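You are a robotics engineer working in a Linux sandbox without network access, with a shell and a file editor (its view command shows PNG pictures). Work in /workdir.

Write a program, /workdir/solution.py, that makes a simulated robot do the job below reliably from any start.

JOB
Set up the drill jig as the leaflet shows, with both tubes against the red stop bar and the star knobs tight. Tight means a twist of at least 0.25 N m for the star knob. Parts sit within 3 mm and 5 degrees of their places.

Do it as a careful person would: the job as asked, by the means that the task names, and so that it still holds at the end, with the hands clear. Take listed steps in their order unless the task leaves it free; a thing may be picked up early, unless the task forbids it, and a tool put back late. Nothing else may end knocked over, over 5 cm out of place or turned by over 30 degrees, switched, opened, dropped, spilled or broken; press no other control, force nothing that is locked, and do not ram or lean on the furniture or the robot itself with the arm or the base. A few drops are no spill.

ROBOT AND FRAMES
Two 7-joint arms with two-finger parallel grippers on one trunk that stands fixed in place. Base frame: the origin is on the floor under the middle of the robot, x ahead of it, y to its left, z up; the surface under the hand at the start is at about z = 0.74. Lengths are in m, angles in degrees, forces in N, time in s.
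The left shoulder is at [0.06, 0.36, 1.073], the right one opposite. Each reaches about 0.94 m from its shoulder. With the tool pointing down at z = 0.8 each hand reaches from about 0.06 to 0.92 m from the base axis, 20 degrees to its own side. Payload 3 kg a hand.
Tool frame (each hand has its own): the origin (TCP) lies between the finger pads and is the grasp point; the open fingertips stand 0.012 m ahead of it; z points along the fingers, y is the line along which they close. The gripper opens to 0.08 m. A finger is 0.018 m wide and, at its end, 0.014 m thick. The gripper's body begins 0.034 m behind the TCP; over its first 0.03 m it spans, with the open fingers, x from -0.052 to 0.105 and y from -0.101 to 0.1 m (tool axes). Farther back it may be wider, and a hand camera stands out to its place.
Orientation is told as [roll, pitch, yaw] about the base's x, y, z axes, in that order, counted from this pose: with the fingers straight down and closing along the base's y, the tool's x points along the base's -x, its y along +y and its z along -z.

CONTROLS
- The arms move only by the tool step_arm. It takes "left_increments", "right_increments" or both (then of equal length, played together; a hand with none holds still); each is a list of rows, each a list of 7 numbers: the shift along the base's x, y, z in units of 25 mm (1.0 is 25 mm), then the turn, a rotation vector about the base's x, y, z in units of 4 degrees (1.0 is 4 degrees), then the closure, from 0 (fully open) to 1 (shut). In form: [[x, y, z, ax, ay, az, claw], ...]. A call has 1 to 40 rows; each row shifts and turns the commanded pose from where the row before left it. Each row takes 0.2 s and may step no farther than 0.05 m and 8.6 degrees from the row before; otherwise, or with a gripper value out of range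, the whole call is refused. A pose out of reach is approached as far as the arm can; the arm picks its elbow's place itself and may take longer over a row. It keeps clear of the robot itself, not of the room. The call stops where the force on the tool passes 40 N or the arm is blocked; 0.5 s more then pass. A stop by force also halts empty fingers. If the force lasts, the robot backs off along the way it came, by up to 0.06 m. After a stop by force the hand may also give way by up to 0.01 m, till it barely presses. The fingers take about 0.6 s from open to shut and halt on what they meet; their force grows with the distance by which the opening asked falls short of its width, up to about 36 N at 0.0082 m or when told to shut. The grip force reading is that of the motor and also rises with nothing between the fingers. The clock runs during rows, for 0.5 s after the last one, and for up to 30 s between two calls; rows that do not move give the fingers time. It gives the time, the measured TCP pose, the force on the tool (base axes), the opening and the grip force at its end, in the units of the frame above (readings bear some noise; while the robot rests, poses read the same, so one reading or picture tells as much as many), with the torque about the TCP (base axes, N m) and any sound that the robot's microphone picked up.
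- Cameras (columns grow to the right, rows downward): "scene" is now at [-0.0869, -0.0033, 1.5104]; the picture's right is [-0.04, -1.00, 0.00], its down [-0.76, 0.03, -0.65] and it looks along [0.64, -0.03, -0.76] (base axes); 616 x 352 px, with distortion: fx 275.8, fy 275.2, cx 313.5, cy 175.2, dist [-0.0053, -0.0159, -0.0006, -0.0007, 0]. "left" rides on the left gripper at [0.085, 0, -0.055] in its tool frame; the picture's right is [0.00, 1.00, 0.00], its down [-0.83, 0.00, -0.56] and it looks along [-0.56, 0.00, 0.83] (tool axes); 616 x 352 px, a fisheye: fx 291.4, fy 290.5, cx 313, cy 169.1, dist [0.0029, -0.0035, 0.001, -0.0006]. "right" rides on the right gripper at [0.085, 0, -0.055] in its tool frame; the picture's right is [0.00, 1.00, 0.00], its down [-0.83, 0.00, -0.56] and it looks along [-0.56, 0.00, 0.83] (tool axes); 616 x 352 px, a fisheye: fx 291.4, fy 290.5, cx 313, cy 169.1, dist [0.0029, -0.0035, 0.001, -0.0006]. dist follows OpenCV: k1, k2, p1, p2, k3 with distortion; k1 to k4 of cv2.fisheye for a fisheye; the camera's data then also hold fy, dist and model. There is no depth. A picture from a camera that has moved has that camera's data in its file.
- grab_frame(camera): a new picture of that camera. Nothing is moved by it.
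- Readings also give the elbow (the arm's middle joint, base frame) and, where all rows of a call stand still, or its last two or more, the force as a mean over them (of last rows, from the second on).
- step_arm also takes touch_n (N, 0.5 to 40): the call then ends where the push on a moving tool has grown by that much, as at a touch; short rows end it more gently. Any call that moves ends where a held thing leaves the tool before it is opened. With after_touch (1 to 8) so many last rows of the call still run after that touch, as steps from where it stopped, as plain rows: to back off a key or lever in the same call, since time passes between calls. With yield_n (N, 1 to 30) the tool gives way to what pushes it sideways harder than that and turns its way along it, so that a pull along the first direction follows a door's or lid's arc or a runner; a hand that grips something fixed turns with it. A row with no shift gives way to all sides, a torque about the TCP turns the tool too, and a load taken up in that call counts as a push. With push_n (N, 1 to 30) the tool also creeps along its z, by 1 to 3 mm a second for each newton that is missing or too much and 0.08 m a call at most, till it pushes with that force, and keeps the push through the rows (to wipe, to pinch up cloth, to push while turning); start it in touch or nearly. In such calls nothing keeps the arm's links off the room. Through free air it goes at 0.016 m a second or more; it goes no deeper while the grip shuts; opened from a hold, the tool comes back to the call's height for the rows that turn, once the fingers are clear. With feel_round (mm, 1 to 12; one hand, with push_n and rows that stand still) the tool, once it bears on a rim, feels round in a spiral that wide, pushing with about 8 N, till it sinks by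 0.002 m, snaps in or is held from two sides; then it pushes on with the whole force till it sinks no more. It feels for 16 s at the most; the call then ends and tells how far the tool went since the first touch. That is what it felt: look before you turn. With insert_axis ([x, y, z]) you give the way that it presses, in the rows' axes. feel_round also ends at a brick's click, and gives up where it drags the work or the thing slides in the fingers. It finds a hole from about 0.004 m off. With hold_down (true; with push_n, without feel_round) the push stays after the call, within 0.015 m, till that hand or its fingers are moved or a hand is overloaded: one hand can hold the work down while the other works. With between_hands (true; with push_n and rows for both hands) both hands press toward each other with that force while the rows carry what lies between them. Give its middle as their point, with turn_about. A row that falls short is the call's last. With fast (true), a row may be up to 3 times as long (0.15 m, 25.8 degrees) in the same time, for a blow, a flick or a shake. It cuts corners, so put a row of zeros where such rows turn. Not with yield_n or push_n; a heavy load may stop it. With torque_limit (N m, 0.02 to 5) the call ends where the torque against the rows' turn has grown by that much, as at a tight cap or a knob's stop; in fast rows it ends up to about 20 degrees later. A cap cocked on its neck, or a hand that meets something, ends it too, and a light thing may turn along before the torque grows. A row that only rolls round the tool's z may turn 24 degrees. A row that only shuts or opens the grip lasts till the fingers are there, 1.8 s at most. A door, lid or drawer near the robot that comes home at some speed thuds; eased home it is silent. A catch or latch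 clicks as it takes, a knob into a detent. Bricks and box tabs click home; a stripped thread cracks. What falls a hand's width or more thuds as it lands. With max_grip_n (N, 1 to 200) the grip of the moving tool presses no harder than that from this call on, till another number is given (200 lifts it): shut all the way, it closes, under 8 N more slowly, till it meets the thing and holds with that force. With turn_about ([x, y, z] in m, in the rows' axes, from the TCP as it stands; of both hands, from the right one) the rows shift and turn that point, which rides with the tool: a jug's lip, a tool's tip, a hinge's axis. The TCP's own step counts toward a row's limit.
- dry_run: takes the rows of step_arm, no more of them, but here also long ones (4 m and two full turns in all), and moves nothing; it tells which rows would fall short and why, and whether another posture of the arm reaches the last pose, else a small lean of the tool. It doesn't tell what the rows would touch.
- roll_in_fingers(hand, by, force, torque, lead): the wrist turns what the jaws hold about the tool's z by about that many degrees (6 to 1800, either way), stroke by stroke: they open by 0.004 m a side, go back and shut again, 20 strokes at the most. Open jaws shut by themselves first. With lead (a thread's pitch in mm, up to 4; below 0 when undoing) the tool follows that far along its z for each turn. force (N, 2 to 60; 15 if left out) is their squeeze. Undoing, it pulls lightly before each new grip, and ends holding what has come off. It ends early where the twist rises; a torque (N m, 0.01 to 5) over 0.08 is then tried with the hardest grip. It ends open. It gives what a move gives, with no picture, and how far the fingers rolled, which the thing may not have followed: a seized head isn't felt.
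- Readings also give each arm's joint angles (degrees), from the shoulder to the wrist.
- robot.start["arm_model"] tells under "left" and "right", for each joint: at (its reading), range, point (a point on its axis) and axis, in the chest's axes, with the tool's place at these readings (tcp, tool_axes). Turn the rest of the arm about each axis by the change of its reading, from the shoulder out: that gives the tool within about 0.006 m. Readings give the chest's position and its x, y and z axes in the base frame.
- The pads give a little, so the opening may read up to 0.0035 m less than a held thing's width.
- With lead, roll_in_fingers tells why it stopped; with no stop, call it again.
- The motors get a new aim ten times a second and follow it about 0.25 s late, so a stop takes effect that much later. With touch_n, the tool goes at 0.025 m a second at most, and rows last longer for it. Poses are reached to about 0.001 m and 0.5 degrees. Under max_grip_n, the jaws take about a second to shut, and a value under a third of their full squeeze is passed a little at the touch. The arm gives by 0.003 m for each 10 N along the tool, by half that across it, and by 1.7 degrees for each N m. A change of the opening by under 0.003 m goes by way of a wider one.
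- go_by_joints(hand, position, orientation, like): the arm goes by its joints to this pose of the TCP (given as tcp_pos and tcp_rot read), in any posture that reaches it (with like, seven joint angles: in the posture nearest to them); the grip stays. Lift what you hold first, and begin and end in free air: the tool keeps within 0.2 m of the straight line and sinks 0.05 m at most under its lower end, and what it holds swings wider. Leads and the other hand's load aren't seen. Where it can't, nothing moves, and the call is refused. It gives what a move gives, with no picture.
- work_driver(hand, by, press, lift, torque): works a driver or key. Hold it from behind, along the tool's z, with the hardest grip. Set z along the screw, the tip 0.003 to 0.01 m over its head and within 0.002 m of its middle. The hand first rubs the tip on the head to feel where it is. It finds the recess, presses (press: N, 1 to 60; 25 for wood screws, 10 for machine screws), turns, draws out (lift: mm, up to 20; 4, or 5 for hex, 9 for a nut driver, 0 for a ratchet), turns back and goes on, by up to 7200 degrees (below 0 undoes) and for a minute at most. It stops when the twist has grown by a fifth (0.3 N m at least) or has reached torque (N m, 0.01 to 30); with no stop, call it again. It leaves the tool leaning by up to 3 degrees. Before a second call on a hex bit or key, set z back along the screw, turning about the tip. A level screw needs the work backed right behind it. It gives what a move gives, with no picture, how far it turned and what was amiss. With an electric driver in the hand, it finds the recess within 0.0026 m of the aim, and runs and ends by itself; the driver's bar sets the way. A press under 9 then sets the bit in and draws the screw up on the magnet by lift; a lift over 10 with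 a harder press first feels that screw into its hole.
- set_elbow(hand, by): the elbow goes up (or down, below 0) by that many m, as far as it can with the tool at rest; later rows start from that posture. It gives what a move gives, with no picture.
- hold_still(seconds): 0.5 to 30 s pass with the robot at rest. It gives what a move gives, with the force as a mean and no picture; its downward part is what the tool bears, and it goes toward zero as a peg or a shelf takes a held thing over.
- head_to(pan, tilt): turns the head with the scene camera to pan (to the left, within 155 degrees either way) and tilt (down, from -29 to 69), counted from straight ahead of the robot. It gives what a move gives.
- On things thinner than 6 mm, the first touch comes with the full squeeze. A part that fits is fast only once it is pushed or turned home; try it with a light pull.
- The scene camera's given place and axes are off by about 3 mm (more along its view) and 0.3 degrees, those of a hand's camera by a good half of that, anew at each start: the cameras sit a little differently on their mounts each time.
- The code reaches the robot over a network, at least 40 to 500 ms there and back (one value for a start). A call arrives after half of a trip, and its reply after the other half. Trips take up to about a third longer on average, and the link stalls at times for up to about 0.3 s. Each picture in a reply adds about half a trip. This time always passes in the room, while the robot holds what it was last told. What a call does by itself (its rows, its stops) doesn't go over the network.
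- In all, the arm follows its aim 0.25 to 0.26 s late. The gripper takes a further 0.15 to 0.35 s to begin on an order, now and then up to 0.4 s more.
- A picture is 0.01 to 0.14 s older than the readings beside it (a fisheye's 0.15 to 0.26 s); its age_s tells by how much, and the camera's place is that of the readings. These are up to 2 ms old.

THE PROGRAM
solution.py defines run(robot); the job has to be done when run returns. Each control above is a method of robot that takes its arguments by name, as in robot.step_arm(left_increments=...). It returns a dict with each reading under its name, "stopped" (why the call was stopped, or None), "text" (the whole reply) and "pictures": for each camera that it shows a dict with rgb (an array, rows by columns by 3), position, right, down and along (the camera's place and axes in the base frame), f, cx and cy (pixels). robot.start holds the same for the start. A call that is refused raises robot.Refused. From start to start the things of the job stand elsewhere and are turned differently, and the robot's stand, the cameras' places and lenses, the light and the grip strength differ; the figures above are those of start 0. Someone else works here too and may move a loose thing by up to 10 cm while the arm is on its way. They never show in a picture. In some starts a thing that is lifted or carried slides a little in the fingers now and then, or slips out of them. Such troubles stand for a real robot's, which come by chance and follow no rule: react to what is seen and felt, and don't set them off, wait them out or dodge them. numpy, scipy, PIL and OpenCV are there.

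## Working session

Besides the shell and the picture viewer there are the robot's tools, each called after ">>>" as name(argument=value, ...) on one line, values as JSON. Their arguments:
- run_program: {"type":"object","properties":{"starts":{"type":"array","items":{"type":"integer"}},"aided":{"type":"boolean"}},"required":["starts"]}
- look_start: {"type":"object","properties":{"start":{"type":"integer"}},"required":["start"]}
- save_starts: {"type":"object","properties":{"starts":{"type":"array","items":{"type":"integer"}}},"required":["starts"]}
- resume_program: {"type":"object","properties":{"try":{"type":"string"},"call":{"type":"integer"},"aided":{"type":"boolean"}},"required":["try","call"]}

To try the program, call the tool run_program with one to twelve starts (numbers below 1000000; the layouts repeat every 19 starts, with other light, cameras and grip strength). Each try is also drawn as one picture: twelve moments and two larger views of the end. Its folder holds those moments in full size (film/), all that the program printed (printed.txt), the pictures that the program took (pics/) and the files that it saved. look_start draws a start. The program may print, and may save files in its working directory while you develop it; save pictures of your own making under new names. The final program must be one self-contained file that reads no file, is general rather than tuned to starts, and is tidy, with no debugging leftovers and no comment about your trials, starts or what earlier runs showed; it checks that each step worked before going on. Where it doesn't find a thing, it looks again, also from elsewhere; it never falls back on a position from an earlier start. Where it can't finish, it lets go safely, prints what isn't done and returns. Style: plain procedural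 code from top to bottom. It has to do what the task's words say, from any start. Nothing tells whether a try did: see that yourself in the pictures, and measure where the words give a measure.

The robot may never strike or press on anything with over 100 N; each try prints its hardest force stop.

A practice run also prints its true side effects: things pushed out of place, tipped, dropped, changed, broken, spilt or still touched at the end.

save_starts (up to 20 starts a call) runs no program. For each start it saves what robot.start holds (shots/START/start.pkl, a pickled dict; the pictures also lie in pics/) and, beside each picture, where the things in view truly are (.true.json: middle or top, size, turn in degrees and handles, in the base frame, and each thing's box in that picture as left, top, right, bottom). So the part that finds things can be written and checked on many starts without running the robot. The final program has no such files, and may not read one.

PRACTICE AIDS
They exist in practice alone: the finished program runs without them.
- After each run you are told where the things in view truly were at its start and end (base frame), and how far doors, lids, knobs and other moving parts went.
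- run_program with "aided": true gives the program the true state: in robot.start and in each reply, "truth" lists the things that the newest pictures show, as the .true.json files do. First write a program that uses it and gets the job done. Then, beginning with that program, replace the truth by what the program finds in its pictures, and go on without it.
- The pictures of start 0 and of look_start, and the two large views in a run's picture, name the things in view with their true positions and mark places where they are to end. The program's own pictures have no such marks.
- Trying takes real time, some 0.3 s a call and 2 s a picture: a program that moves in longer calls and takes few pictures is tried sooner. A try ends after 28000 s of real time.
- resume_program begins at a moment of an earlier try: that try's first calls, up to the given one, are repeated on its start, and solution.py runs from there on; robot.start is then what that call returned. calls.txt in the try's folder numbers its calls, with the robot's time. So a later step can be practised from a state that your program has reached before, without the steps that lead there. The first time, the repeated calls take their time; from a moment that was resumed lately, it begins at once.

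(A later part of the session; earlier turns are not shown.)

```bash
cd /workdir && cat src/25_room.py src/30_arm.py src/35_find.py
```

```text
# ---------------------------------------------------------------------------- room for the hand

MARGINS = (0, 2, 4, 6, 8, 12)
BODY_POINTS = np.vstack([skin(HAND_BODY[:3], 7), skin(HAND_BODY[3:], 14)])
FINGER_POINTS = skin(fingers(0.02), 4)


def cells_of(points):
    """Row and column of each point in the maps of heights."""
    corner = world["plate"][:2, 3] - (0.45, 0.8)
    return np.clip(np.round((points[..., :2] - corner) / CELL).astype(int), 0, (499, 799))


def places_of(cells):
    return world["plate"][:2, 3] - (0.45, 0.8) + cells * CELL


def height_maps(things):
    """How high the things reach over each cell of the bench, once for each margin round them."""
    heights = np.full((500, 800), world["table"], np.float32)
    heights[cells_of(world["plate"][:3, 3] + BINS_BEHIND)[0]:] += BINS_HEIGHT
    for thing in things:
        pose = thing["pose"]
        for solid in SHAPES[thing["kind"]]["solids"]:
            span = cells_of(apply(pose, solid["corners"]))
            box = tuple(slice(low, high + 1) for low, high in zip(span.min(0), span.max(0)))
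            normals = solid["normals"] @ pose[:3, :3].T
            room = solid["offsets"] + normals @ pose[:3, 3] - places_of(np.dstack(np.mgrid[box])) @ normals[:, :2].T
            slope = np.where(np.abs(normals[:, 2]) < 1e-6, 1e-6, normals[:, 2])
            top, bottom = (room / slope)[..., slope > 0].min(-1), (room / slope)[..., slope < 0].max(-1)
            heights[box] = np.maximum(heights[box], np.where(top > bottom, top, 0))
    return [cv2.dilate(heights, cv2.getStructuringElement(cv2.MORPH_ELLIPSE, (margin + 1,) * 2)) for margin in MARGINS]


def room_under(points, heights):
    rows, columns = cells_of(points).T
    return points[:, 2] - heights[rows, columns]


def hand_points(width):
    spread = FINGER_POINTS + np.sign(FINGER_POINTS) * (0, width / 2 - 0.01, 0)
    return np.vstack([spread, BODY_POINTS])


def clearance(pose, width, maps):
    """By how many millimetres sideways the hand, so far open, clears the things; below zero where it meets one."""
    points = apply(pose, hand_points(width))
    lowest = points[:, 2] - np.where(np.arange(len(points)) < len(FINGER_POINTS), 1, 3) * MM
    rows, columns = cells_of(points).T
    clear = -1
    for margin, heights in zip(MARGINS, maps):
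        if (lowest < heights[rows, columns]).any():
            break
        clear = margin
    return clear


# ---------------------------------------------------------------------------- readings and simple moves

def order(control, **arguments):
    """Calls one of the robot's controls and keeps its readings."""
    reply = getattr(world["robot"], control)(**arguments)
    if "left_tcp_pos" in reply:
        world["reading"] = reply
    return reply


def tool_pose(hand):
    pose = shift(*world["reading"][hand + "_tcp_pos"])
    pose[:3, :3] = Rotation.from_euler("xyz", world["reading"][hand + "_tcp_rot"], degrees=True).as_matrix()
    return world["bias"][hand] @ pose @ DOWN


def opening(hand):
    return world["reading"][hand + "_opening"]


def joints(hand):
    return np.array(world["reading"][hand + "_joint angles"])


def take_picture(camera):
    return develop(order("grab_frame", camera=camera)["pictures"][camera], camera)


def row(hand, move=(0, 0, 0), rotation=(0, 0, 0)):
    return [float(v) for v in (*np.divide(move, 0.025), *np.divide(rotation, 4), world["claw"][hand])]


def rows_through(hand, poses, stride=0.04):
    rows, here = [], tool_pose(hand)
    for pose in poses:
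        move, rotation = pose[:3, 3] - here[:3, 3], turn_between(here, pose)
        count = max(1, math.ceil(length(move) / stride), math.ceil(length(rotation) / 8))
        rows += [row(hand, move / count, rotation / count)] * count
        here = pose
    return rows


def play(hand, rows, **options):
    """Runs the rows; returns why they were stopped, or None."""
    for first in range(0, len(rows), 40):
        stopped = order("step_arm", **{hand + "_increments": rows[first:first + 40]}, **options)["stopped"]
        if stopped:
            return stopped
    return None


def arrived(hand, pose, within=6 * MM):
    here = tool_pose(hand)
    return length(here[:3, 3] - pose[:3, 3]) < within and length(turn_between(here, pose)) < 3


def glide(hand, *poses, stride=0.04, rest=0, **options):
    """Moves in straight lines through the poses; tells whether the last one was reached."""
    stopped = play(hand, rows_through(hand, poses, stride) + [row(hand)] * rest, **options)
    return not stopped and arrived(hand, poses[-1])


def settle(hand, pose, within=0.6 * MM, tries=5):
    """Takes out the millimetre or two by which a move misses its aim."""
    for _ in range(tries):
        here = tool_pose(hand)
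        miss, twist = pose[:3, 3] - here[:3, 3], turn_between(here, pose)
        if length(miss[:2]) < within and abs(miss[2]) < 2 * within and length(twist) < 0.6:
            break
        if length(miss) > 0.01 or length(twist) > 5 or play(hand, [row(hand, 0.7 * miss, 0.7 * twist)]):
            break


def set_opening(hand, width):
    world["claw"][hand] = float(np.clip(1 - width / 0.08, 0, 1))
    play(hand, [row(hand)] * 2)


def in_reach(hand, *poses):
    rows, here = [], tool_pose(hand)
    for pose in poses:
        rows.append(row(hand, pose[:3, 3] - here[:3, 3], turn_between(here, pose)))
        here = pose
    try:
        return "every row is in reach" in order("dry_run", **{hand + "_increments": rows})
    except world["robot"].Refused:
        return False


# ---------------------------------------------------------------------------- the arm's postures

def arm_chain(hand, angles):
    """For rows of joint angles: the tool's axes and place, and each joint's axis and place."""
    arm = world["arms"][hand]
    rotation, offset = np.tile(np.eye(3), (len(angles), 1, 1)), np.zeros((len(angles), 3)) + world["chest"]
    axes, points = [], []
    for axis, point, change in zip(unit(np.array(arm["axis"])), arm["point"], np.radians(angles - arm["at"]).T):
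        axes.append(rotation @ axis)
        points.append(rotation @ point + offset)
        cross = np.cross(np.eye(3), axis)
        rotation = rotation @ (np.eye(3) + np.sin(change)[:, None, None] * cross
                               + (1 - np.cos(change))[:, None, None] * (cross @ cross))
        offset = points[-1] - rotation @ point
    return (rotation @ np.transpose(arm["tool_axes"]), rotation @ arm["tcp"] + offset,
            np.stack(axes, 1), np.stack(points, 1))


def reach_from(hand, poses, angles):
    """Bends each row of joint angles toward its pose; returns them and what they miss in metres."""
    low, high = np.transpose(world["arms"][hand]["range"])
    angles, misses = angles.copy(), np.ones(len(angles))
    for _ in range(30):
        busy = misses > 0.2 * MM
        if not busy.any():
            break
        rotation, place, axes, points = arm_chain(hand, angles[busy])
        twist = Rotation.from_matrix(poses[busy, :3, :3] @ rotation.transpose(0, 2, 1)).as_rotvec()
        miss = np.c_[poses[busy, :3, 3] - place, 0.2 * twist]
        gains = np.concatenate([np.cross(axes, place[:, None] - points), 0.2 * axes], 2)
        gains *= np.where((angles[busy] <= low + 3) | (angles[busy] >= high - 3), 0.2, 1)[..., None]
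        step = gains @ np.linalg.solve(gains.transpose(0, 2, 1) @ gains + 2e-4 * np.eye(6), miss[..., None])
        step = np.degrees(step[..., 0])
        step /= np.maximum(1, np.abs(step).max(1, keepdims=True) / 25)
        angles[busy], misses[busy] = np.clip(angles[busy] + step, low + 3, high - 3), np.linalg.norm(miss, axis=1)
    return angles, misses


def postures(hand, poses):
    """The easiest joint angles for each pose, and their strain (infinite when out of reach)."""
    poses = np.array(poses)
    arm = world["arms"][hand]
    low, high = np.transpose(arm["range"])
    shoulder = np.array(arm["point"][0]) + world["chest"]
    away = poses[:, :3, 3] - shoulder
    bearing = np.degrees(np.arctan2(away[:, 1], away[:, 0])) * arm["axis"][0][2]
    seeds = []
    for swing in (0, -50, 50):
        seed = np.tile([0.0, 15, swing, 125, 0, 40, (low[6] + high[6]) / 2], (len(poses), 1))
        seed[:, 0] = bearing - swing
        rotation, _, axes, _ = arm_chain(hand, seed)
        twist = Rotation.from_matrix(poses[:, :3, :3] @ rotation.transpose(0, 2, 1)).as_rotvec(degrees=True)
        seed[:, 6] = np.clip(seed[:, 6] + np.sum(twist * axes[:, 6], 1), low[6] + 10, high[6] - 10)
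        seeds.append(seed)
    angles, miss = reach_from(hand, np.tile(poses, (len(seeds), 1, 1)), np.vstack(seeds))
    rotation, place, _, points = arm_chain(hand, angles)
    room = np.minimum(angles - low, high - angles)
    stretch = np.linalg.norm(points[:, 4] - shoulder, axis=1)
    strain = (3 * (ramp(room, 25, 3) ** 2).sum(1) + 3 * ramp(stretch, 0.69, 0.72) ** 2
              + (angles[:, 2] / 70) ** 2 + (angles[:, 4] / 80) ** 2)
    wrist_room = np.minimum(*[room_under(p, world["maps"][-1]) for p in (points[:, 4], (points[:, 4] + points[:, 3]) / 2)])
    strain[(miss > MM) | (stretch > 0.714) | (wrist_room < 0.07)] = np.inf
    strain, angles = strain.reshape(len(seeds), -1), angles.reshape(len(seeds), -1, 7)
    best, each = strain.argmin(0), np.arange(len(poses))
    return angles[best, each], strain[best, each]


def swing_to(hand, pose, like):
    """Goes to the pose by the joints, in a posture like the given one."""
    angles = reach_from(hand, pose[None], like[None])[0][0]
    aim = inverse(world["bias"][hand]) @ pose @ DOWN
    try:
        order("go_by_joints", hand=hand, position=aim[:3, 3].tolist(), like=angles.tolist(),
              orientation=Rotation.from_matrix(aim[:3, :3]).as_euler("xyz", degrees=True).tolist())
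    except world["robot"].Refused:
        return False
    return arrived(hand, pose)


def staging(pose, height):
    """The pose raised to the height and drawn back from the leaflet, where the hand can swing freely."""
    x, y, z = pose[:3, 3]
    return placed_at(pose, (min(x, world["plate"][0, 3] + 0.04), y, max(z, height)))


def withdraw(hand, height):
    here = tool_pose(hand)
    stage = staging(here, height)
    if not arrived(hand, stage):
        glide(hand, placed_at(here, (*here[:2, 3], stage[2, 3])), stage)


def go_to(hand, pose, like=None):
    """Takes the hand to the pose by a way above everything on the bench."""
    if like is None:
        angles, strain = postures(hand, [pose])
        if not np.isfinite(strain[0]):
            return False
        like = angles[0]
    make_way(hand)
    height = world["table"] + 0.2
    withdraw(hand, height)
    stage = staging(pose, height)
    return swing_to(hand, stage, like) and glide(hand, placed_at(pose, (*pose[:2, 3], stage[2, 3])), pose, rest=3)


def park(hand):
    home = placed_at(DOWN, (0.42, 0.5 * SIDE[hand], 1.06))
    if not arrived(hand, home, 0.03):
        withdraw(hand, world["table"] + 0.24)
        if not swing_to(hand, home, postures(hand, [home])[0][0]):
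            glide(hand, home)


def make_way(hand):
    park("right" if hand == "left" else "left")


def viewing(place, distance, attitude):
    """The tool pose with that attitude whose camera looks at the place from the distance."""
    return placed_at(attitude, place - attitude[:3, :3] @ (CAMERA_PLACE + distance * CAMERA_VIEW))


def look_at(hand, place, distance, attitude):
    """A picture of the place, in a list, with the tool as near to the attitude as reach and room allow."""
    outward = heading(place - np.array(world["arms"][hand]["point"][0]) - world["chest"])
    poses, costs = [], []
    for lean, yaw, nearer in itertools.product((0, 12, 24, 36, -12), (0, -25, 25), (1, 0.85)):
        leaning = turn("z", outward) @ turn("y", -lean) @ turn("z", yaw - outward) @ attitude
        poses.append(viewing(place, distance * nearer, leaning))
        costs.append(abs(lean) / 20 + abs(yaw) / 30 + 5 * (1 - nearer))
    angles, strain = postures(hand, poses)
    costs = costs + strain + [np.inf if clearance(pose, opening(hand), world["maps"]) < 8 else 0 for pose in poses]
    for i in np.argsort(costs)[:2]:
        if np.isfinite(costs[i]) and go_to(hand, poses[i], angles[i]):
            return [take_picture(hand)]
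    return []


# ---------------------------------------------------------------------------- finding things

LEAST_SCORE = {"stop bar": 0.5, "strap": 0.5, "tube": 0.6, "star knob": 0.52, "saddle": 0.48,
               "brass bush": 0.4, "black bush": 0.52}


def grid(reach, step, heights=(0,)):
    span = np.arange(-reach, reach + step / 2, step)
    return np.array(list(itertools.product(span, span, heights))) * MM


def footprint(solids, pose, half):
    """The solids seen from above, on a square of cells round the origin."""
    cells = np.zeros((2 * half + 1,) * 2, np.float32)
    for solid in solids:
        outline = np.round((apply(pose, solid["corners"])[:, 1::-1] / CELL + half) * 8).astype(np.int32)
        cv2.fillConvexPoly(cells, cv2.convexHull(outline), 1.0, shift=3)
    return cells


def top_view(pictures, material, height, area):
    """Colour and edges of all pictures, merged on a level plane over an area (two corners)."""
    xs, ys = (np.arange(low, high, CELL, dtype=np.float32) for low, high in zip(*area))
    total, weights = np.zeros((len(xs), len(ys), 3), np.float32), np.full((len(xs), len(ys), 1), 1e-4, np.float32)
    for picture in pictures:
        eye = picture["pose"][:3, 3]
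        span = 1.5 * (eye[2] - height)
        rows, columns = (slice(*np.searchsorted(v, (c - span, c + span))) for v, c in zip((xs, ys), eye))
        plane = np.stack(np.broadcast_arrays(xs[rows, None], ys[columns], height), -1)
        if min(plane.shape) < 3:
            continue
        pixels = project(picture, plane)
        weight = (sample(picture["free"], pixels) > 0.99) * ((eye[2] - height) / np.sum((plane - eye) ** 2, -1)) ** 4
        weight = cv2.erode(weight.astype(np.float32), np.ones((3, 3)))[..., None]
        total[rows, columns] += weight * np.dstack([sample(colour_map(picture, material), pixels),
                                                    edge_map(0.5 * sample(picture["tone"], pixels))])
        weights[rows, columns] += weight
    return total / weights


def spot(pictures, form, material, height, yaws, area, count):
    """Rough poses of a shape from its outline seen from above: the best few, as (score, x, y, height, yaw)."""
    half = math.ceil(form["radius"] / CELL) + 6
    view = top_view(pictures, material, height, area)
    found = []
    for yaw in yaws:
        face = footprint(form["solids"], turn("z", yaw) @ shift(*-form["middle"]), half)
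        ring = cv2.dilate(face, np.ones((9, 9))) - cv2.dilate(face, np.ones((3, 3)))
        edges = edge_map(20 * face[..., None].repeat(3, 2))
        inner, outer, *lines = (
            cv2.filter2D(view[..., layer], -1, kernel, borderType=cv2.BORDER_REPLICATE) for layer, kernel in
            ((0, face / face.sum()), (0, ring / ring.sum()), (1, edges[..., 0]), (2, edges[..., 1])))
        score = inner * (1 - 0.7 * outer + (2 if half > 40 else 0.5) * sum(lines) / np.hypot(*edges.T).sum())
        for i, j in np.argwhere((score > 0.15) & (score >= cv2.dilate(score, np.ones((7, 7))))):
            found.append((float(score[i, j]), area[0][0] + i * CELL, area[0][1] + j * CELL, height, yaw))
    best = []
    for item in sorted(found, reverse=True):
        if len(best) < count and all(math.dist(item[1:3], other[1:3]) > 0.016 for other in best):
            best.append(item)
    return best


def best_views(pictures, place, count=3):
    """The pictures that show the place largest and free of the hand, and a weight for each."""
    around = place + np.array([(0, 0, 0), (1, 0, 0), (-1, 0, 0), (0, 1, 0), (0, -1, 0)]) * 0.015
    weights = []
    for picture in pictures:
        away = picture["pose"][:3, 3] - place
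        weights.append(sample(picture["free"], project(picture, around)).mean() ** 2 * away[2] / length(away) ** 3)
    chosen = [i for i in np.argsort(weights)[::-1][:count] if weights[i] > 0.15 * max(weights)]
    return [pictures[i] for i in chosen], np.array([weights[i] for i in chosen])


def agreement(views, form, pose, material, offsets=np.zeros((1, 3)), cover=()):
    """How well the shape, at each offset from the pose, agrees with the weighted pictures: up to about 1."""
    total, weights = np.zeros(len(offsets)), 1e-6
    for picture, weight in zip(*views):
        edge, inner, outer, share = likeness(picture, form, pose, material, offsets, cover)
        total += weight * share * (0.7 * edge + 0.45 * (inner - 0.6 * outer)) * ramp(inner, -0.1, 0.35)
        weights += weight * np.maximum(share, 0.4)
    return total / weights


def bench_area():
    middle = world["plate"][:2, 3]
    return middle - (0.25, 0.595), middle + (0.3, 0.595)


def overlap(kind, pose, things):
    """Whether a part at this pose would take up the same room as one of the things."""
    for thing in things:
        for (a, pose_a), (b, pose_b) in itertools.permutations(((kind, pose), (thing["kind"], thing["pose"]))):
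            core = SHAPES[a]["middle"] + 0.7 * (SHAPES[a]["points"] - SHAPES[a]["middle"])
            if inside(SHAPES[b]["solids"], apply(inverse(pose_b) @ pose_a, core)).mean() > 0.12:
                return True
    return False


def find_fixture(pictures, kind, area):
    """Finds something that stands on the bench roughly square to the robot, and adds it to the things."""
    form, material = SHAPES[kind], MATERIALS[kind]
    outline = LEAFLET_FOOT if kind == "leaflet" else form
    level = world["table"] + np.ptp(outline["solids"][0]["corners"][:, 2])
    best = (0.35, None)
    for _, x, y, _, yaw in spot(pictures, outline, material, level, range(-20, 21, 2), area, 8):
        pose = shift(x, y, world["table"] - form["corners"][:, 2].min()) @ turn("z", yaw) @ shift(*-outline["middle"][:2])
        if not overlap(kind, pose, world["things"]):
            views = best_views(pictures, pose[:3, 3], 4)
            pose = align(views[0], form, pose, (10, 10, 0, 0, 0, 3))
            best = max(best, (agreement(views, form, pose, material)[0], pose), key=lambda item: item[0])
    if best[1] is not None:
        world["things"].append({"kind": kind, "pose": best[1], "state": "fixed"})
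    return best[1]


def floor_heights(place):
    """The heights of the topmost level faces at the place on which something can stand."""
    heights = {world["table"]}
    for thing in world["things"]:
        if thing["state"] == "fixed" and thing["kind"] != "leaflet":
            local = apply(inverse(thing["pose"]), np.r_[place[:2], 0])[:2]
            for solid in SHAPES[thing["kind"]]["solids"]:
                low, high = solid["corners"].min(0), solid["corners"].max(0)
                if min(high[:2] - low[:2]) > 0.03 and all((local > low[:2]) & (local < high[:2])):
                    heights.add(thing["pose"][2, 3] + high[2])
    return sorted(heights)[-2:]


def cover_near(things, place):
    """The parts close enough to the place to hide some of it."""
    return [(SHAPES[thing["kind"]], thing["pose"]) for thing in things if thing["state"] != "fixed"
            and length(thing["pose"][:2, 3] - place[:2]) < SHAPES[thing["kind"]]["radius"] + 0.04]


def fit_part(pictures, kind, x, y, cover):
    """The best pose of a part near a spot, in whichever way it may lie, with its score."""
    form, material = SHAPES[kind], MATERIALS[kind]
    offsets = grid(6, 1.5) if form["radius"] < 0.03 else grid(9, 1.8)
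    views = best_views(pictures, np.array([x, y, world["table"] + 0.015]))
    found = []
    for lie, (rest, repeat) in enumerate(LIES[kind]):
        guesses = []
        for floor, yaw in itertools.product(floor_heights((x, y)), range(0, repeat, 10 if lie == 0 else 20)):
            pose = shift(x, y, floor) @ turn("z", yaw) @ rest
            scores = agreement((views[0][:2], views[1][:2]), form, pose, material, offsets, cover)
            guesses.append((scores.max(), shift(*offsets[scores.argmax()]) @ pose))
        for _, pose in sorted(guesses, key=lambda guess: -guess[0])[:2]:
            pose = align(views[0], form, pose, (4, 4, 0, 0, 0, 10), (4, 3, 2, 2), cover=cover)
            found.append((agreement(views, form, pose, material, cover=cover)[0] - 0.03 * bool(lie), pose))
    return max(found, key=lambda item: item[0])


def fit_tube(pictures, x, y, z, yaw):
    """The best pose of a tube near a rough one, level or with one end raised, with its score."""
    form = SHAPES["tube"]
    views = best_views(pictures, np.array([x, y, z]), 5)
    found = []
    for slope in (0, -10, 10):
        pose = shift(x, y, z) @ turn("z", yaw) @ turn("x", slope)
        offsets = np.array(list(itertools.product(range(-6, 7, 2), range(-16, 17, 2), range(-8, 13, 4)))) * MM
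        offsets = offsets @ pose[:3, :3].T
        pose = shift(*offsets[agreement(views, form, pose, "steel", offsets).argmax()]) @ pose
        pose = align(views[0], form, pose, (5, 10, 8, 6, 0, 4), (5, 4, 3, 2, 2), pose[:3, :3])
        found.append((agreement(views, form, pose, "steel")[0], pose))
    return max(found, key=lambda item: item[0])


def find_parts(pictures, kind, count, area, others):
    """Up to so many parts of a kind in the area, apart from the other things."""
    form, material = SHAPES[kind], MATERIALS[kind]
    rest, repeat = LIES[kind][0]
    heights = (0.013, 0.028) if kind == "tube" else (0.7 * form["corners"][:, 2].max(),)
    spots = [item for height in heights for item in
             spot(pictures, form, material, world["table"] + height, range(0, repeat, 4 if kind == "tube" else 12), area, 40)]
    found = []
    for _, x, y, z, yaw in sorted(spots, reverse=True):
        rough = shift(x, y, z if kind == "tube" else floor_heights((x, y))[-1]) @ turn("z", yaw) @ rest
        if len(found) < count + 6 and not overlap(kind, rough, others):
            found.append(fit_tube(pictures, x, y, z, yaw) if kind == "tube" else
                         fit_part(pictures, kind, x, y, cover_near(others, (x, y))))
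    world["debug"] = sorted([round(float(f[0]), 2) for f in found])[::-1], [round(s[0], 2) for s in spots[:count + 3]]
    chosen = []
    for score, pose in sorted(found, key=lambda item: -item[0]):
        on_bench = all((pose[:2, 3] > bench_area()[0]) & (pose[:2, 3] < bench_area()[1]))
        if score > LEAST_SCORE[kind] and on_bench and len(chosen) < count and not overlap(kind, pose, others + chosen):
            chosen.append({"kind": kind, "pose": pose, "state": "loose"})
    return chosen
```

```bash
cd /workdir && cat src/40_setup.py src/50_plan.py; cat dev/build.sh dev/data.py dev/vis.py dev/t14.py dev/run14.sh dev/exp_survey.py
```

```text
# ---------------------------------------------------------------------------- the plate and the cameras

def find_plate():
    """Finds the plate and the leaflet behind it with the head's camera, turning the head if need be."""
    for pan, tilt in ((None, None), (0, 48), (0, 60), (25, 48), (-25, 48), (0, 36)):
        if pan is not None:
            order("head_to", pan=pan, tilt=tilt)
        pictures = [take_picture("scene")]
        world["things"] = []
        plate = find_fixture(pictures, "plate", ((0.2, -0.5), (1.0, 0.5)))
        if plate is not None:
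            world["plate"] = plate
            if find_fixture(pictures, "leaflet", bench_area()) is not None:
                return True
    return False


def fit_mount(hand, pictures, plate, rise):
    """Fits the plate's pose and the camera's seat on the hand together; the plate may rise by so many mm."""
    total = np.zeros(12)
    for reach in (8, 6, 4, 3, 2, 2, 1.5):
        rows, misses, trusts = [], [], []
        for picture in pictures:
            points, gains, offset, trust = edge_equations(picture, PLATE, plate, reach, ())
            rows.append(np.c_[motion_gains(points, gains, plate[:3, 3], np.eye(3)),
                              -motion_gains(points, gains, picture["pose"][:3, 3], picture["pose"][:3, :3])])
            misses.append(offset)
            trusts.append(trust)
        step = solve(np.vstack(rows), np.concatenate(misses), np.concatenate(trusts), reach,
                     (20, 20, rise, 0.1, 0.1, 5, 2, 2, 2, 0.1, 0.1, 0.1), total)
        total += step
        plate = moved(plate, plate[:3, 3], np.eye(3), step[:6])
        world["mount"][hand] = world["mount"][hand] @ shift(*step[6:9] * MM) @ spin(np.radians(step[9:]))
        for picture in pictures:
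            picture["pose"] = picture["given"] @ world["mount"][hand]
    return plate


def feel_plate(hand, plate):
    """The height of the plate's face as the shut fingertips feel it, or None."""
    spots = [plate @ shift(x, y, FINGERTIP + 0.012) @ turn("z", yaw) @ DOWN for x, y, yaw in
             ((-0.045, 0, 0), (0, 0.125, 90), (0, 0.125, -90), (0, -0.125, 90), (0, -0.125, -90))]
    angles, strain = postures(hand, spots)
    strain += [np.inf if clearance(spot, 0, world["maps"]) < 8 else 0 for spot in spots]
    set_opening(hand, 0)
    height, best = None, strain.argmin()
    if np.isfinite(strain[best]) and go_to(hand, spots[best], angles[best]):
        if play(hand, [row(hand, (0, 0, -2 * MM))] * 11, touch_n=4):
            height = tool_pose(hand)[2, 3] - FINGERTIP
        glide(hand, shift(z=0.09) @ spots[best])
    set_opening(hand, 0.08)
    return height


def calibrate(hand):
    """Looks at the plate from all sides and feels it, to learn where it is and how the camera sits."""
    plate, pictures = world["plate"], []
    for yaw, pitch in ((0, 25), (-90, -5), (-170, 5), (70, 15)):
        pictures += look_at(hand, plate[:3, 3], 0.245, turn("z", yaw * SIDE[hand]) @ turn("y", pitch) @ DOWN)
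    if len(pictures) < 3:
        return None
    views, offsets = (pictures, np.ones(len(pictures))), grid(20, 2)
    plate = shift(*offsets[agreement(views, PLATE, plate, "grey", offsets).argmax()]) @ plate
    plate = fit_mount(hand, pictures, plate, 10)
    height = feel_plate(hand, plate)
    if height is not None and abs(height - plate[2, 3]) < 0.008:
        plate = fit_mount(hand, pictures, placed_at(plate, (*plate[:2, 3], height)), 0)
    return plate if agreement(views, PLATE, plate, "grey")[0] > 0.4 else None


def calibrate_hands():
    """Calibrates both hands; the left one's view of the plate sets the frame that both then work in."""
    for hand in HANDS:
        plate = calibrate(hand)
        if plate is None:
            plate = calibrate(hand)
        if plate is None:
            return False
        if hand == "left":
            world["plate"] = world["things"][0]["pose"] = plate
            world["table"] = plate[2, 3] - PLATE_THICKNESS * MM
        else:
            world["bias"][hand] = shift(*(world["plate"][:3, 3] - plate[:3, 3]))
        world["maps"] = height_maps(world["things"])
    return True


# ---------------------------------------------------------------------------- surveying the bench

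def survey(aside=0.0):
    """Pictures from above of the whole bench; aside shifts the viewpoints for a second opinion."""
    pictures = []
    for hand in sorted(HANDS, key=lambda hand: tool_pose(hand)[2, 3]):
        set_opening(hand, 0.08)
        for x, y in ((-0.14, 0.1), (0.02, 0.13), (0.17, 0.12), (0.17, 0.38), (0.02, 0.41), (-0.14, 0.38)):
            place = np.r_[world["plate"][:2, 3] + (x + aside, (y + aside) * SIDE[hand]), world["table"]]
            pictures += look_at(hand, place, 0.3, turn("y", 25) @ DOWN)
    return pictures


def parts(state, kind=None):
    return [thing for thing in world["things"] if thing["state"] == state and kind in (None, thing["kind"])]


def missing_parts():
    return {kind: count - len(parts("loose", kind) + parts("fitted", kind)) for kind, count in COUNTS.items()
            if count > len(parts("loose", kind) + parts("fitted", kind))}


def take_stock():
    """Finds the racks and every loose part afresh, looking again from elsewhere while one is missing."""
    pictures = []
    for aside in (0, -0.06, 0.05):
        pictures += survey(aside)
        if not pictures:
            continue
        for kind in ("small rack", "tube rack"):
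            if not parts("fixed", kind):
                find_fixture(pictures, kind, bench_area())
        leaflet = parts("fixed", "leaflet")[0]
        views, _ = best_views(pictures, leaflet["pose"][:3, 3], 5)
        leaflet["pose"] = align(views, LEAFLET, leaflet["pose"], (10, 10, 0, 0, 0, 2), (10, 6, 4, 3, 2))
        world["things"] = parts("fixed") + parts("fitted")
        for kind, count in missing_parts().items():
            world["things"] += find_parts(pictures, kind, count, bench_area(), world["things"])
        world["maps"] = height_maps(world["things"])
        if not missing_parts():
            break


# ---------------------------------------------------------------------------- choosing a grasp

# The fingers close along a part's x. For each part: its width, and where along its y and z the
# middle of the pads may go, best first.
GRIPS = {"saddle": (24, (0,), (13, 16)), "stop bar": (16, (0, -10, 10), (37.5, 34)), "tube": (25, (0, -20, 20), (0, 3)),
         "strap": (26, (0,), (10.5, 13.5)), "black bush": (18.4, (0, -4, 4), (21.3, 18, 24.5)),
         "brass bush": (18.4, (0, -4, 4), (21.3, 18, 24.5)), "star knob": (34, (0,), (31,))}
RELEASE_GAP = 0.0035


def grasps(kind, every):
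    """Tool poses in the part's frame, each with its cost: the plain one from above, or every one."""
    _, ys, zs = GRIPS[kind]
    if not every:
        ys, zs = ys[:1], zs[:1]
    return [(shift(0, y * MM, z * MM) @ turn("x", tilt) @ shift(z=PAD_CENTRE) @ turn("z", 90) @ DOWN,
             0.5 * bool(y) + abs(y) / 20 + 0.4 * bool(zs.index(z)) + 0.7 * bool(tilt))
            for y, z, tilt in itertools.product(ys, zs, range(0, 360 if every else 1, 15))]


def alike(kind, pose, any_turn=False):
    """The poses that the part cannot be told from; of round parts, some that suit a grasp."""
    if kind == "tube":
        level = pose @ turn("y", math.degrees(math.atan2(pose[2, 0], pose[2, 2])))
        level = level if level[2, 2] > 0.5 else pose
        return [level @ turn("z", yaw) @ turn("y", roll) for yaw in (0, 180) for roll in (0, -15, 15, -30, 30)]
    if "bush" in kind and abs(pose[2, 2]) < 0.7:
        level = pose @ turn("z", math.degrees(math.atan2(-pose[2, 0], pose[2, 1])))
        return [level @ turn("z", yaw + roll) for yaw in (0, 180) for roll in (0, -15, 15)]
    step = 15 if "bush" in kind or any_turn else LIES[kind][0][1]
    return [pose @ turn("z", yaw) for yaw in range(0, 360, step)]


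def approach_width(kind, tool, maps, maps_without):
    """The opening with which to come down on a part that stands in the first maps, and the clearance."""
    width = GRIPS[kind][0] * MM
    shut = clearance(tool, width, maps_without)
    if shut < 2:
        return width, shut
    clear, gap = max((min(shut, 8, clearance(tool, width + 2 * gap, maps)), gap) for gap in (0.0045, 0.007, 0.01))
    return width + 2 * gap, clear


def holds(kind, poses, choices, maps_without, maps=None):
    """For each hand and grasp, the cheapest way to hold a part at one of the poses.

    With maps that hold the part too, it is to be picked up there; otherwise it is to be let go there.
    """
    options = []
    for pose, (number, (grasp, cost)) in itertools.product(poses, enumerate(choices)):
        tool = pose @ grasp
        if tool[2, 2] > -0.25 or abs(tool[2, 1]) > 0.6:
            continue
        if maps is None:
            width = GRIPS[kind][0] * MM + 2 * RELEASE_GAP
            clear = clearance(tool, width, maps_without)
        else:
            width, clear = approach_width(kind, tool, maps, maps_without)
        if clear >= 2:
            cost += 4 * ramp(clear, 8, 0) ** 2 + angle(tool[:3, 2], (0, 0, -1)) / 40
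            options.append({"number": number, "tool": tool, "part": pose, "grasp": grasp, "width": width, "cost": cost})
    best = {}
    for hand in HANDS if options else ():
        tools = np.array([option["tool"] for option in options])
        rough = np.round(np.c_[tools[:, :3, 3] / 0.02, tools[:, :3, :2].reshape(-1, 6) / 0.05])
        _, first, which = np.unique(rough, axis=0, return_index=True, return_inverse=True)
        angles, strain = postures(hand, tools[first])
        for option, i in zip(options, which.ravel()):
            tool = option["tool"]
            failures = sum(who == hand and length(pose[:3, 3] - tool[:3, 3]) < 0.02 and
                           length(turn_between(pose, tool)) < 25 for who, pose in world["failures"])
            cost = option["cost"] + strain[i] + 2 * failures + 6 * ramp(-SIDE[hand] * tool[1, 3], 0.1, 0.4)
            if cost < best.get((hand, option["number"]), {"cost": 30})["cost"]:
                best[hand, option["number"]] = dict(option, hand=hand, angles=angles[i], cost=cost)
    return best


def pair_up(picks, puts, extra=0.0):
    """The cheapest way to pick and put with one hand and one grasp, as (cost, pick, put)."""
    pairs = [(picks[key]["cost"] + puts[key]["cost"] + extra, picks[key], puts[key]) for key in picks if key in puts]
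    return min(pairs, key=lambda pair: pair[0], default=(np.inf, None, None))


def free_spots(kind, maps):
    """A place on the bare bench for each hand, in easy reach and far from other things."""
    room = cv2.distanceTransform((maps[0] < world["table"] + MM).astype(np.uint8), cv2.DIST_L2, 5) * CELL
    places = places_of(np.dstack(np.indices(room.shape)))
    room = np.minimum(room, np.minimum(places - bench_area()[0], bench_area()[1] - places).min(-1))
    spots = []
    for hand in HANDS:
        far = np.linalg.norm(places - (0.52, 0.2 * SIDE[hand]), axis=-1)
        merit = np.minimum(room, SHAPES[kind]["radius"] + 0.06) - 0.2 * far
        cell = np.unravel_index(merit.argmax(), merit.shape)
        if room[cell] > SHAPES[kind]["radius"] + 0.01:
            spots.append(shift(*places[cell], world["table"]))
    return spots


def resting_holds(kind, choices, maps):
    """For each way that the part can lie: the holds with which it can be set down so at a free spot."""
    spots = free_spots(kind, maps)
    return [holds(kind, [pose for spot in spots for yaw in range(0, repeat, 30)
                         for pose in alike(kind, spot @ turn("z", yaw) @ rest) if abs(pose[2, 0]) < 0.1], choices, maps)
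            for rest, repeat in LIES[kind]]


def without(thing):
    return [other for other in world["things"] if other is not thing]


def plan(kind, goal):
    """Chooses a loose part and how to move it: (thing, pick, put, whether that is its goal), or None.

    A part that can't go to its goal in one grasp is first set down elsewhere, or the other way up.
    """
    world["maps"] = height_maps(world["things"])
    best = (np.inf, None)
    for every in (False, True):
        choices = grasps(kind, every)
        for thing in parts("loose", kind):
            maps = height_maps(without(thing))
            picks = holds(kind, alike(kind, thing["pose"]), choices, maps, world["maps"])
            puts = holds(kind, alike(kind, goal, kind == "star knob"), choices, maps)
            if kind == "star knob":
                puts = {key: put for key, put in puts.items() if put["tool"][2, 2] < -0.99}
            cost, pick, put = pair_up(picks, puts)
            best = min(best, (cost, (thing, pick, put, True)), key=lambda item: item[0])
            if every and best[0] > 12:
                stops = resting_holds(kind, choices, maps)
                onward = [pair_up(stop, puts)[0] for stop in stops]
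                onward = [min([direct] + [pair_up(stop, other, 4 + rest)[0] for other, rest in zip(stops, onward)])
                          for stop, direct in zip(stops, onward)]
                for stop, rest in zip(stops, onward):
                    cost, pick, put = pair_up(picks, stop, 4 + rest)
                    best = min(best, (cost, (thing, pick, put, False)), key=lambda item: item[0])
            if best[0] < 1.5:
                break
        if best[0] < 5:
            break
    world["debug"] = best[0]
    return best[1]


#!/bin/bash
# usage: build.sh [extra files...]
cd /workdir; cat src/*.py "$@" > solution.py; python3 -c "import ast;ast.parse(open('solution.py').read())" && cp solution.py dev/sol.py
import sys,glob,pickle,numpy as np,cv2
sys.path.insert(0,'/workdir/dev')
import sol
from sol import *
import vis
def survey_data(i):
    f=sorted(glob.glob(f'/workdir/runs/01[012]_start{i}/survey.pkl'))[-1]
    d=pickle.load(open(f,'rb'))
    world.clear(); world.update(d['world'])
    return [analyse(p) for p in d['pics']]
def raw(p):
    return dict(p,position=p['pose'][:3,3],right=p['pose'][:3,0],down=p['pose'][:3,1],along=p['pose'][:3,2])
def draw(p,things,scale=2,crop=None,col=(0,255,0)):
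    im=cv2.resize(np.ascontiguousarray(p['rgb'][:,:,::-1]),None,fx=scale,fy=scale,interpolation=cv2.INTER_CUBIC)
    for form,pose in things:
        _,px,_,_=seen_edges(p,form,pose)
        for u,v in px: 
            if 0<=u<616 and 0<=v<352: im[int((v+.5)*scale)%im.shape[0],int((u+.5)*scale)%im.shape[1]]=col
    if crop is not None:
        c,r=crop; u,v=(project(p,np.array(c))+.5)*scale; r*=scale
        im=cv2.copyMakeBorder(im,r,r,r,r,0); u=int(np.clip(u,0,616*scale)); v=int(np.clip(v,0,352*scale)); im=im[v:v+2*r,u:u+2*r]
    return im
NAMES={'tube saddle':'saddle','stop bar':'stop bar','undrilled tube':'tube','clamp strap':'strap','drill bush':'black bush','star knob':'star knob'}
def true_things(i):
    out=[]
    for t in vis.truths(i):
        if t['name'] not in NAMES: continue
        k=NAMES[t['name']]; yaw=t['yaw']
        if k=='tube': yaw+=90
        pose=shift(*t['centre'])@turn('z',yaw)@shift(*-SHAPES[k]['middle'])
        out.append((k,pose,t))
    return out
def survey_pics(pics):
    return [p for h in HANDS for p in [q for q in pics if q['camera']==h][-4:]]
import numpy as np, cv2, pickle, json
def project(pic,P):
    P=np.asarray(P,float); d=P-np.asarray(pic['position'])
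    x=d@np.asarray(pic['right']); y=d@np.asarray(pic['down']); z=d@np.asarray(pic['along'])
    k=pic['dist']
    if pic['model']=='fisheye':
        r=np.hypot(x,y)+1e-12; th=np.arctan2(r,z); t2=th*th
        s=th*(1+t2*(k[0]+t2*(k[1]+t2*(k[2]+t2*k[3]))))/r
        u,v=x*s,y*s
    else:
        z=np.maximum(z,1e-3); a,b=x/z,y/z; r2=np.minimum(a*a+b*b,3); g=1+r2*(k[0]+r2*(k[1]+r2*k[4]))
        u=a*g+2*k[2]*a*b+k[3]*(r2+2*a*a); v=b*g+k[2]*(r2+2*b*b)+2*k[3]*a*b
    return np.stack([pic['cx']+pic['f']*u,pic['cy']+pic['fy']*v],-1)
def rays(pic,uv):
    uv=np.asarray(uv,float); u=(uv[...,0]-pic['cx'])/pic['f']; v=(uv[...,1]-pic['cy'])/pic['fy']; k=pic['dist']
    if pic['model']=='fisheye':
        rd=np.hypot(u,v)+1e-12; th=rd.copy()
        for _ in range(5):
            t2=th*th; th=rd/(1+t2*(k[0]+t2*(k[1]+t2*(k[2]+t2*k[3]))))
        x,y,z=u/rd*np.sin(th),v/rd*np.sin(th),np.cos(th)
    else:
        a,b=u.copy(),v.copy()
        for _ in range(6):
            r2=a*a+b*b; g=1+r2*(k[0]+r2*(k[1]+r2*k[4]))
            a,b=(u-2*k[2]*a*b-k[3]*(r2+2*a*a))/g,(v-k[2]*(r2+2*b*b)-2*k[3]*a*b)/g
        n=np.sqrt(a*a+b*b+1); x,y,z=a/n,b/n,1/n
    return x[...,None]*pic['right']+y[...,None]*pic['down']+z[...,None]*pic['along']
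def on_plane(pic,uv,z):
    d=rays(pic,uv); c=np.asarray(pic['position']); return c+d*((z-c[2])/d[...,2])[...,None]
def ortho(pic,c,half,res,z,grid=None):
    hx,hy=half if np.ndim(half) else (half,half)
    xs=c[0]+hx-np.arange(int(2*hx/res))*res; ys=c[1]+hy-np.arange(int(2*hy/res))*res
    P=np.stack([*np.meshgrid(xs,ys,indexing='ij'),np.full((len(xs),len(ys)),z)],-1)
    uv=project(pic,P).astype(np.float32)
    im=cv2.remap(np.ascontiguousarray(pic['rgb'][:,:,::-1]),uv[...,0],uv[...,1],cv2.INTER_CUBIC)
    if grid:
        for x in np.arange(np.ceil(xs[-1]/grid)*grid,xs[0],grid):
            i=int(round((xs[0]-x)/res)); cv2.line(im,(0,i),(12,i),(0,255,255),1); cv2.putText(im,'%.0f'%(x*1000),(14,i+4),0,0.35,(0,255,255),1)
            for y in np.arange(np.ceil(ys[-1]/grid)*grid,ys[0],grid):
                j=int(round((ys[0]-y)/res)); cv2.circle(im,(j,i),1,(0,255,0),-1)
        for y in np.arange(np.ceil(ys[-1]/grid)*grid,ys[0],grid):
            j=int(round((ys[0]-y)/res)); cv2.line(im,(j,0),(j,10),(0,255,255),1); cv2.putText(im,'%.0f'%(y*1000),(j-10,22),0,0.35,(0,255,255),1)
    return im
def load(p): return pickle.load(open(p,'rb'))
def truths(i):
    T={}
    for c in ['scene','left','right']:
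        for t in json.load(open(f'/workdir/shots/{i}/pics/000_{c}.true.json'))['things']:
            T[(t['name'],tuple(t['centre']))]=t
    return list(T.values())
def tile(ims,n):
    h=max(i.shape[0] for i in ims); w=max(i.shape[1] for i in ims)
    ims=[cv2.copyMakeBorder(i,0,h-i.shape[0],0,w-i.shape[1],0) for i in ims]
    while len(ims)%n: ims.append(ims[0]*0)
    return np.vstack([np.hstack(ims[i:i+n]) for i in range(0,len(ims),n)])
from data import *
import time,sys
def check(i,pics,out):
    t=time.time(); P=world['plate']
    world['things']=[{'kind':'plate','pose':P,'state':'fixed'}]
    fx=[find_fixture(pics[:1],'leaflet',bench_area()),find_fixture(pics[1:],'small rack',bench_area()),find_fixture(pics[1:],'tube rack',bench_area())]
    if fx[0] is not None:
        lf=world['things'][1]; lf['pose']=align(best_views(pics[1:],lf['pose'][:3,3],5)[0],LEAFLET,lf['pose'],(10,10,0,0,0,2),(10,6,4,3,2))
    line=f'{i}: fx {len(world["things"])}'
    T=true_things(i)
    for kind,n in COUNTS.items():
        got=find_parts(pics[1:],kind,n,bench_area(),world['things']); world['things']+=got
        line+=f" | {kind[:6]} {world['debug'][0][:n+1]}"
        if len(got)<n: line+=' MISSING'
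        for g in got:
            c=apply(g['pose'],SHAPES[kind]['middle'])
            cand=[(length(c-t['centre']),p,t) for k,p,t in T if k==kind.replace('brass','black')]
            d,p,t_=min(cand,key=lambda a:a[0])
            tilt=angle(g['pose'][:3,2],np.array([0,0,1.]))
            if kind=='tube': tilt=abs(90-angle(g['pose'][:3,1],np.array([0,0,1.])))
            dy=(heading(g['pose'][:3,1])-heading(p[:3,1])+90)%180-90 if kind in('saddle','strap','stop bar','tube') else 0
            if d<0.02: ERR.append((kind,*((c-t_['centre']-(P[:3,3]-np.r_[np.round((P[:2,3]-[0.02,0])*20)/20,0.75]-[0.02,0,0.006]))*1000),dy))
            if d>0.006 or abs(dy)>4 or (abs(tilt-t_['tilt'])>5 and kind!='tube'): 
                line+=f" BAD({np.round((c-t_['centre'])*1000).tolist()} dy{dy:.0f} tilt{tilt:.0f}/{t_['tilt']})"
                V=best_views(pics[1:],c,1)[0]; im=draw(V[0],[(SHAPES[kind],g['pose'])],4,(c,40)); cv2.putText(im,f'{i} {kind}',(3,15),0,0.5,(0,255,255)); out.append(im)
    print(line,round(time.time()-t,1),flush=True)
    pickle.dump(world['things'],open(f'/tmp/things{i}.pkl','wb'))
out=[]; ERR=[]
for i in map(int,sys.argv[2:]): check(i,survey_data(i),out)
if out: cv2.imwrite(f'/workdir/my/{sys.argv[1]}.png',vis.tile(out,6))

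for k in COUNTS:
    e=np.array([r[1:] for r in ERR if r[0]==k]); print(k,'mean',np.round(e.mean(0),1),'sd',np.round(e.std(0),1))
export OMP_NUM_THREADS=1; rm -f ../my/a.png ../my/b.png; (python3 t14.py a 0 1 2 3 4 5 6 7 8 9 > /tmp/a.txt 2>&1 &  python3 t14.py b 10 11 12 13 14 15 16 17 18 >/tmp/b.txt 2>&1; wait); cat /tmp/a.txt /tmp/b.txt | sed 's/0\.\([0-9]\)/.\1/g; s/, / /g'
import pickle
def points_room(p): return np.minimum(p[:,2]-world["table"]-0.06, (p[:,2]-world["table"])*0.5-(p[:,0]-world["plate"][0,3]-0.17)*0.866)+0.0
SK=skin(HAND_BODY+fingers(0.08),10)
def clearance(pose,o): return points_room(apply(pose,SK)).min()/MM
def slim(p): return {k:p[k] for k in ("rgb","f","fy","cx","cy","dist","model","camera","given","pose","free")}
def run(robot):
    world.update(robot=robot, reading=robot.start, arms=robot.start["arm_model"], chest=np.array(robot.start["chest position"]),
                 claw={h: 0.0 for h in HANDS}, wood={}, table=0.74, plate=shift(1, 0, 0.74),
                 bias={c: np.eye(4) for c in HANDS + ("scene",)}, mount={c: np.eye(4) for c in HANDS + ("scene",)})
    log=[]
    global take_picture
    tp=take_picture
    def take_picture(c):
        p=tp(c); log.append(p); return p
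    for h in HANDS: park(h)
    world["plate"]=spot_plate(); print('rough',np.round(world["plate"][:3,3]*1000,1),heading(world["plate"][:3,0]))
    for h in HANDS:
        plate=calibrate(h); print(h,np.round(plate[:3,3]*1000,1),round(heading(plate[:3,0]),2),np.round(world["mount"][h][:3,3]*1000,1),np.round(turn_between(np.eye(4),world["mount"][h]),2))
        if h=='left': world["plate"]=plate; world["table"]=plate[2,3]-0.016
        else:
            world["bias"][h]=shift(*(world["plate"][:3,3]-plate[:3,3]))
            for p in log:
                if p["camera"]==h: p["pose"]=world["bias"][h]@p["pose"]
        n=len(log)
        survey(h,[apply(world["plate"],np.array([x,y*SIDE[h],0])) for x,y in ((-0.13,0.1),(0.12,0.1),(0.12,0.36),(-0.13,0.36))])
        print('survey',len(log)-n,world["reading"]["t"])
    pickle.dump(dict(pics=[slim(p) for p in log],world={k:v for k,v in world.items() if k not in("robot","reading")},truth=robot.start.get("truth")),open('survey.pkl','wb'))
```

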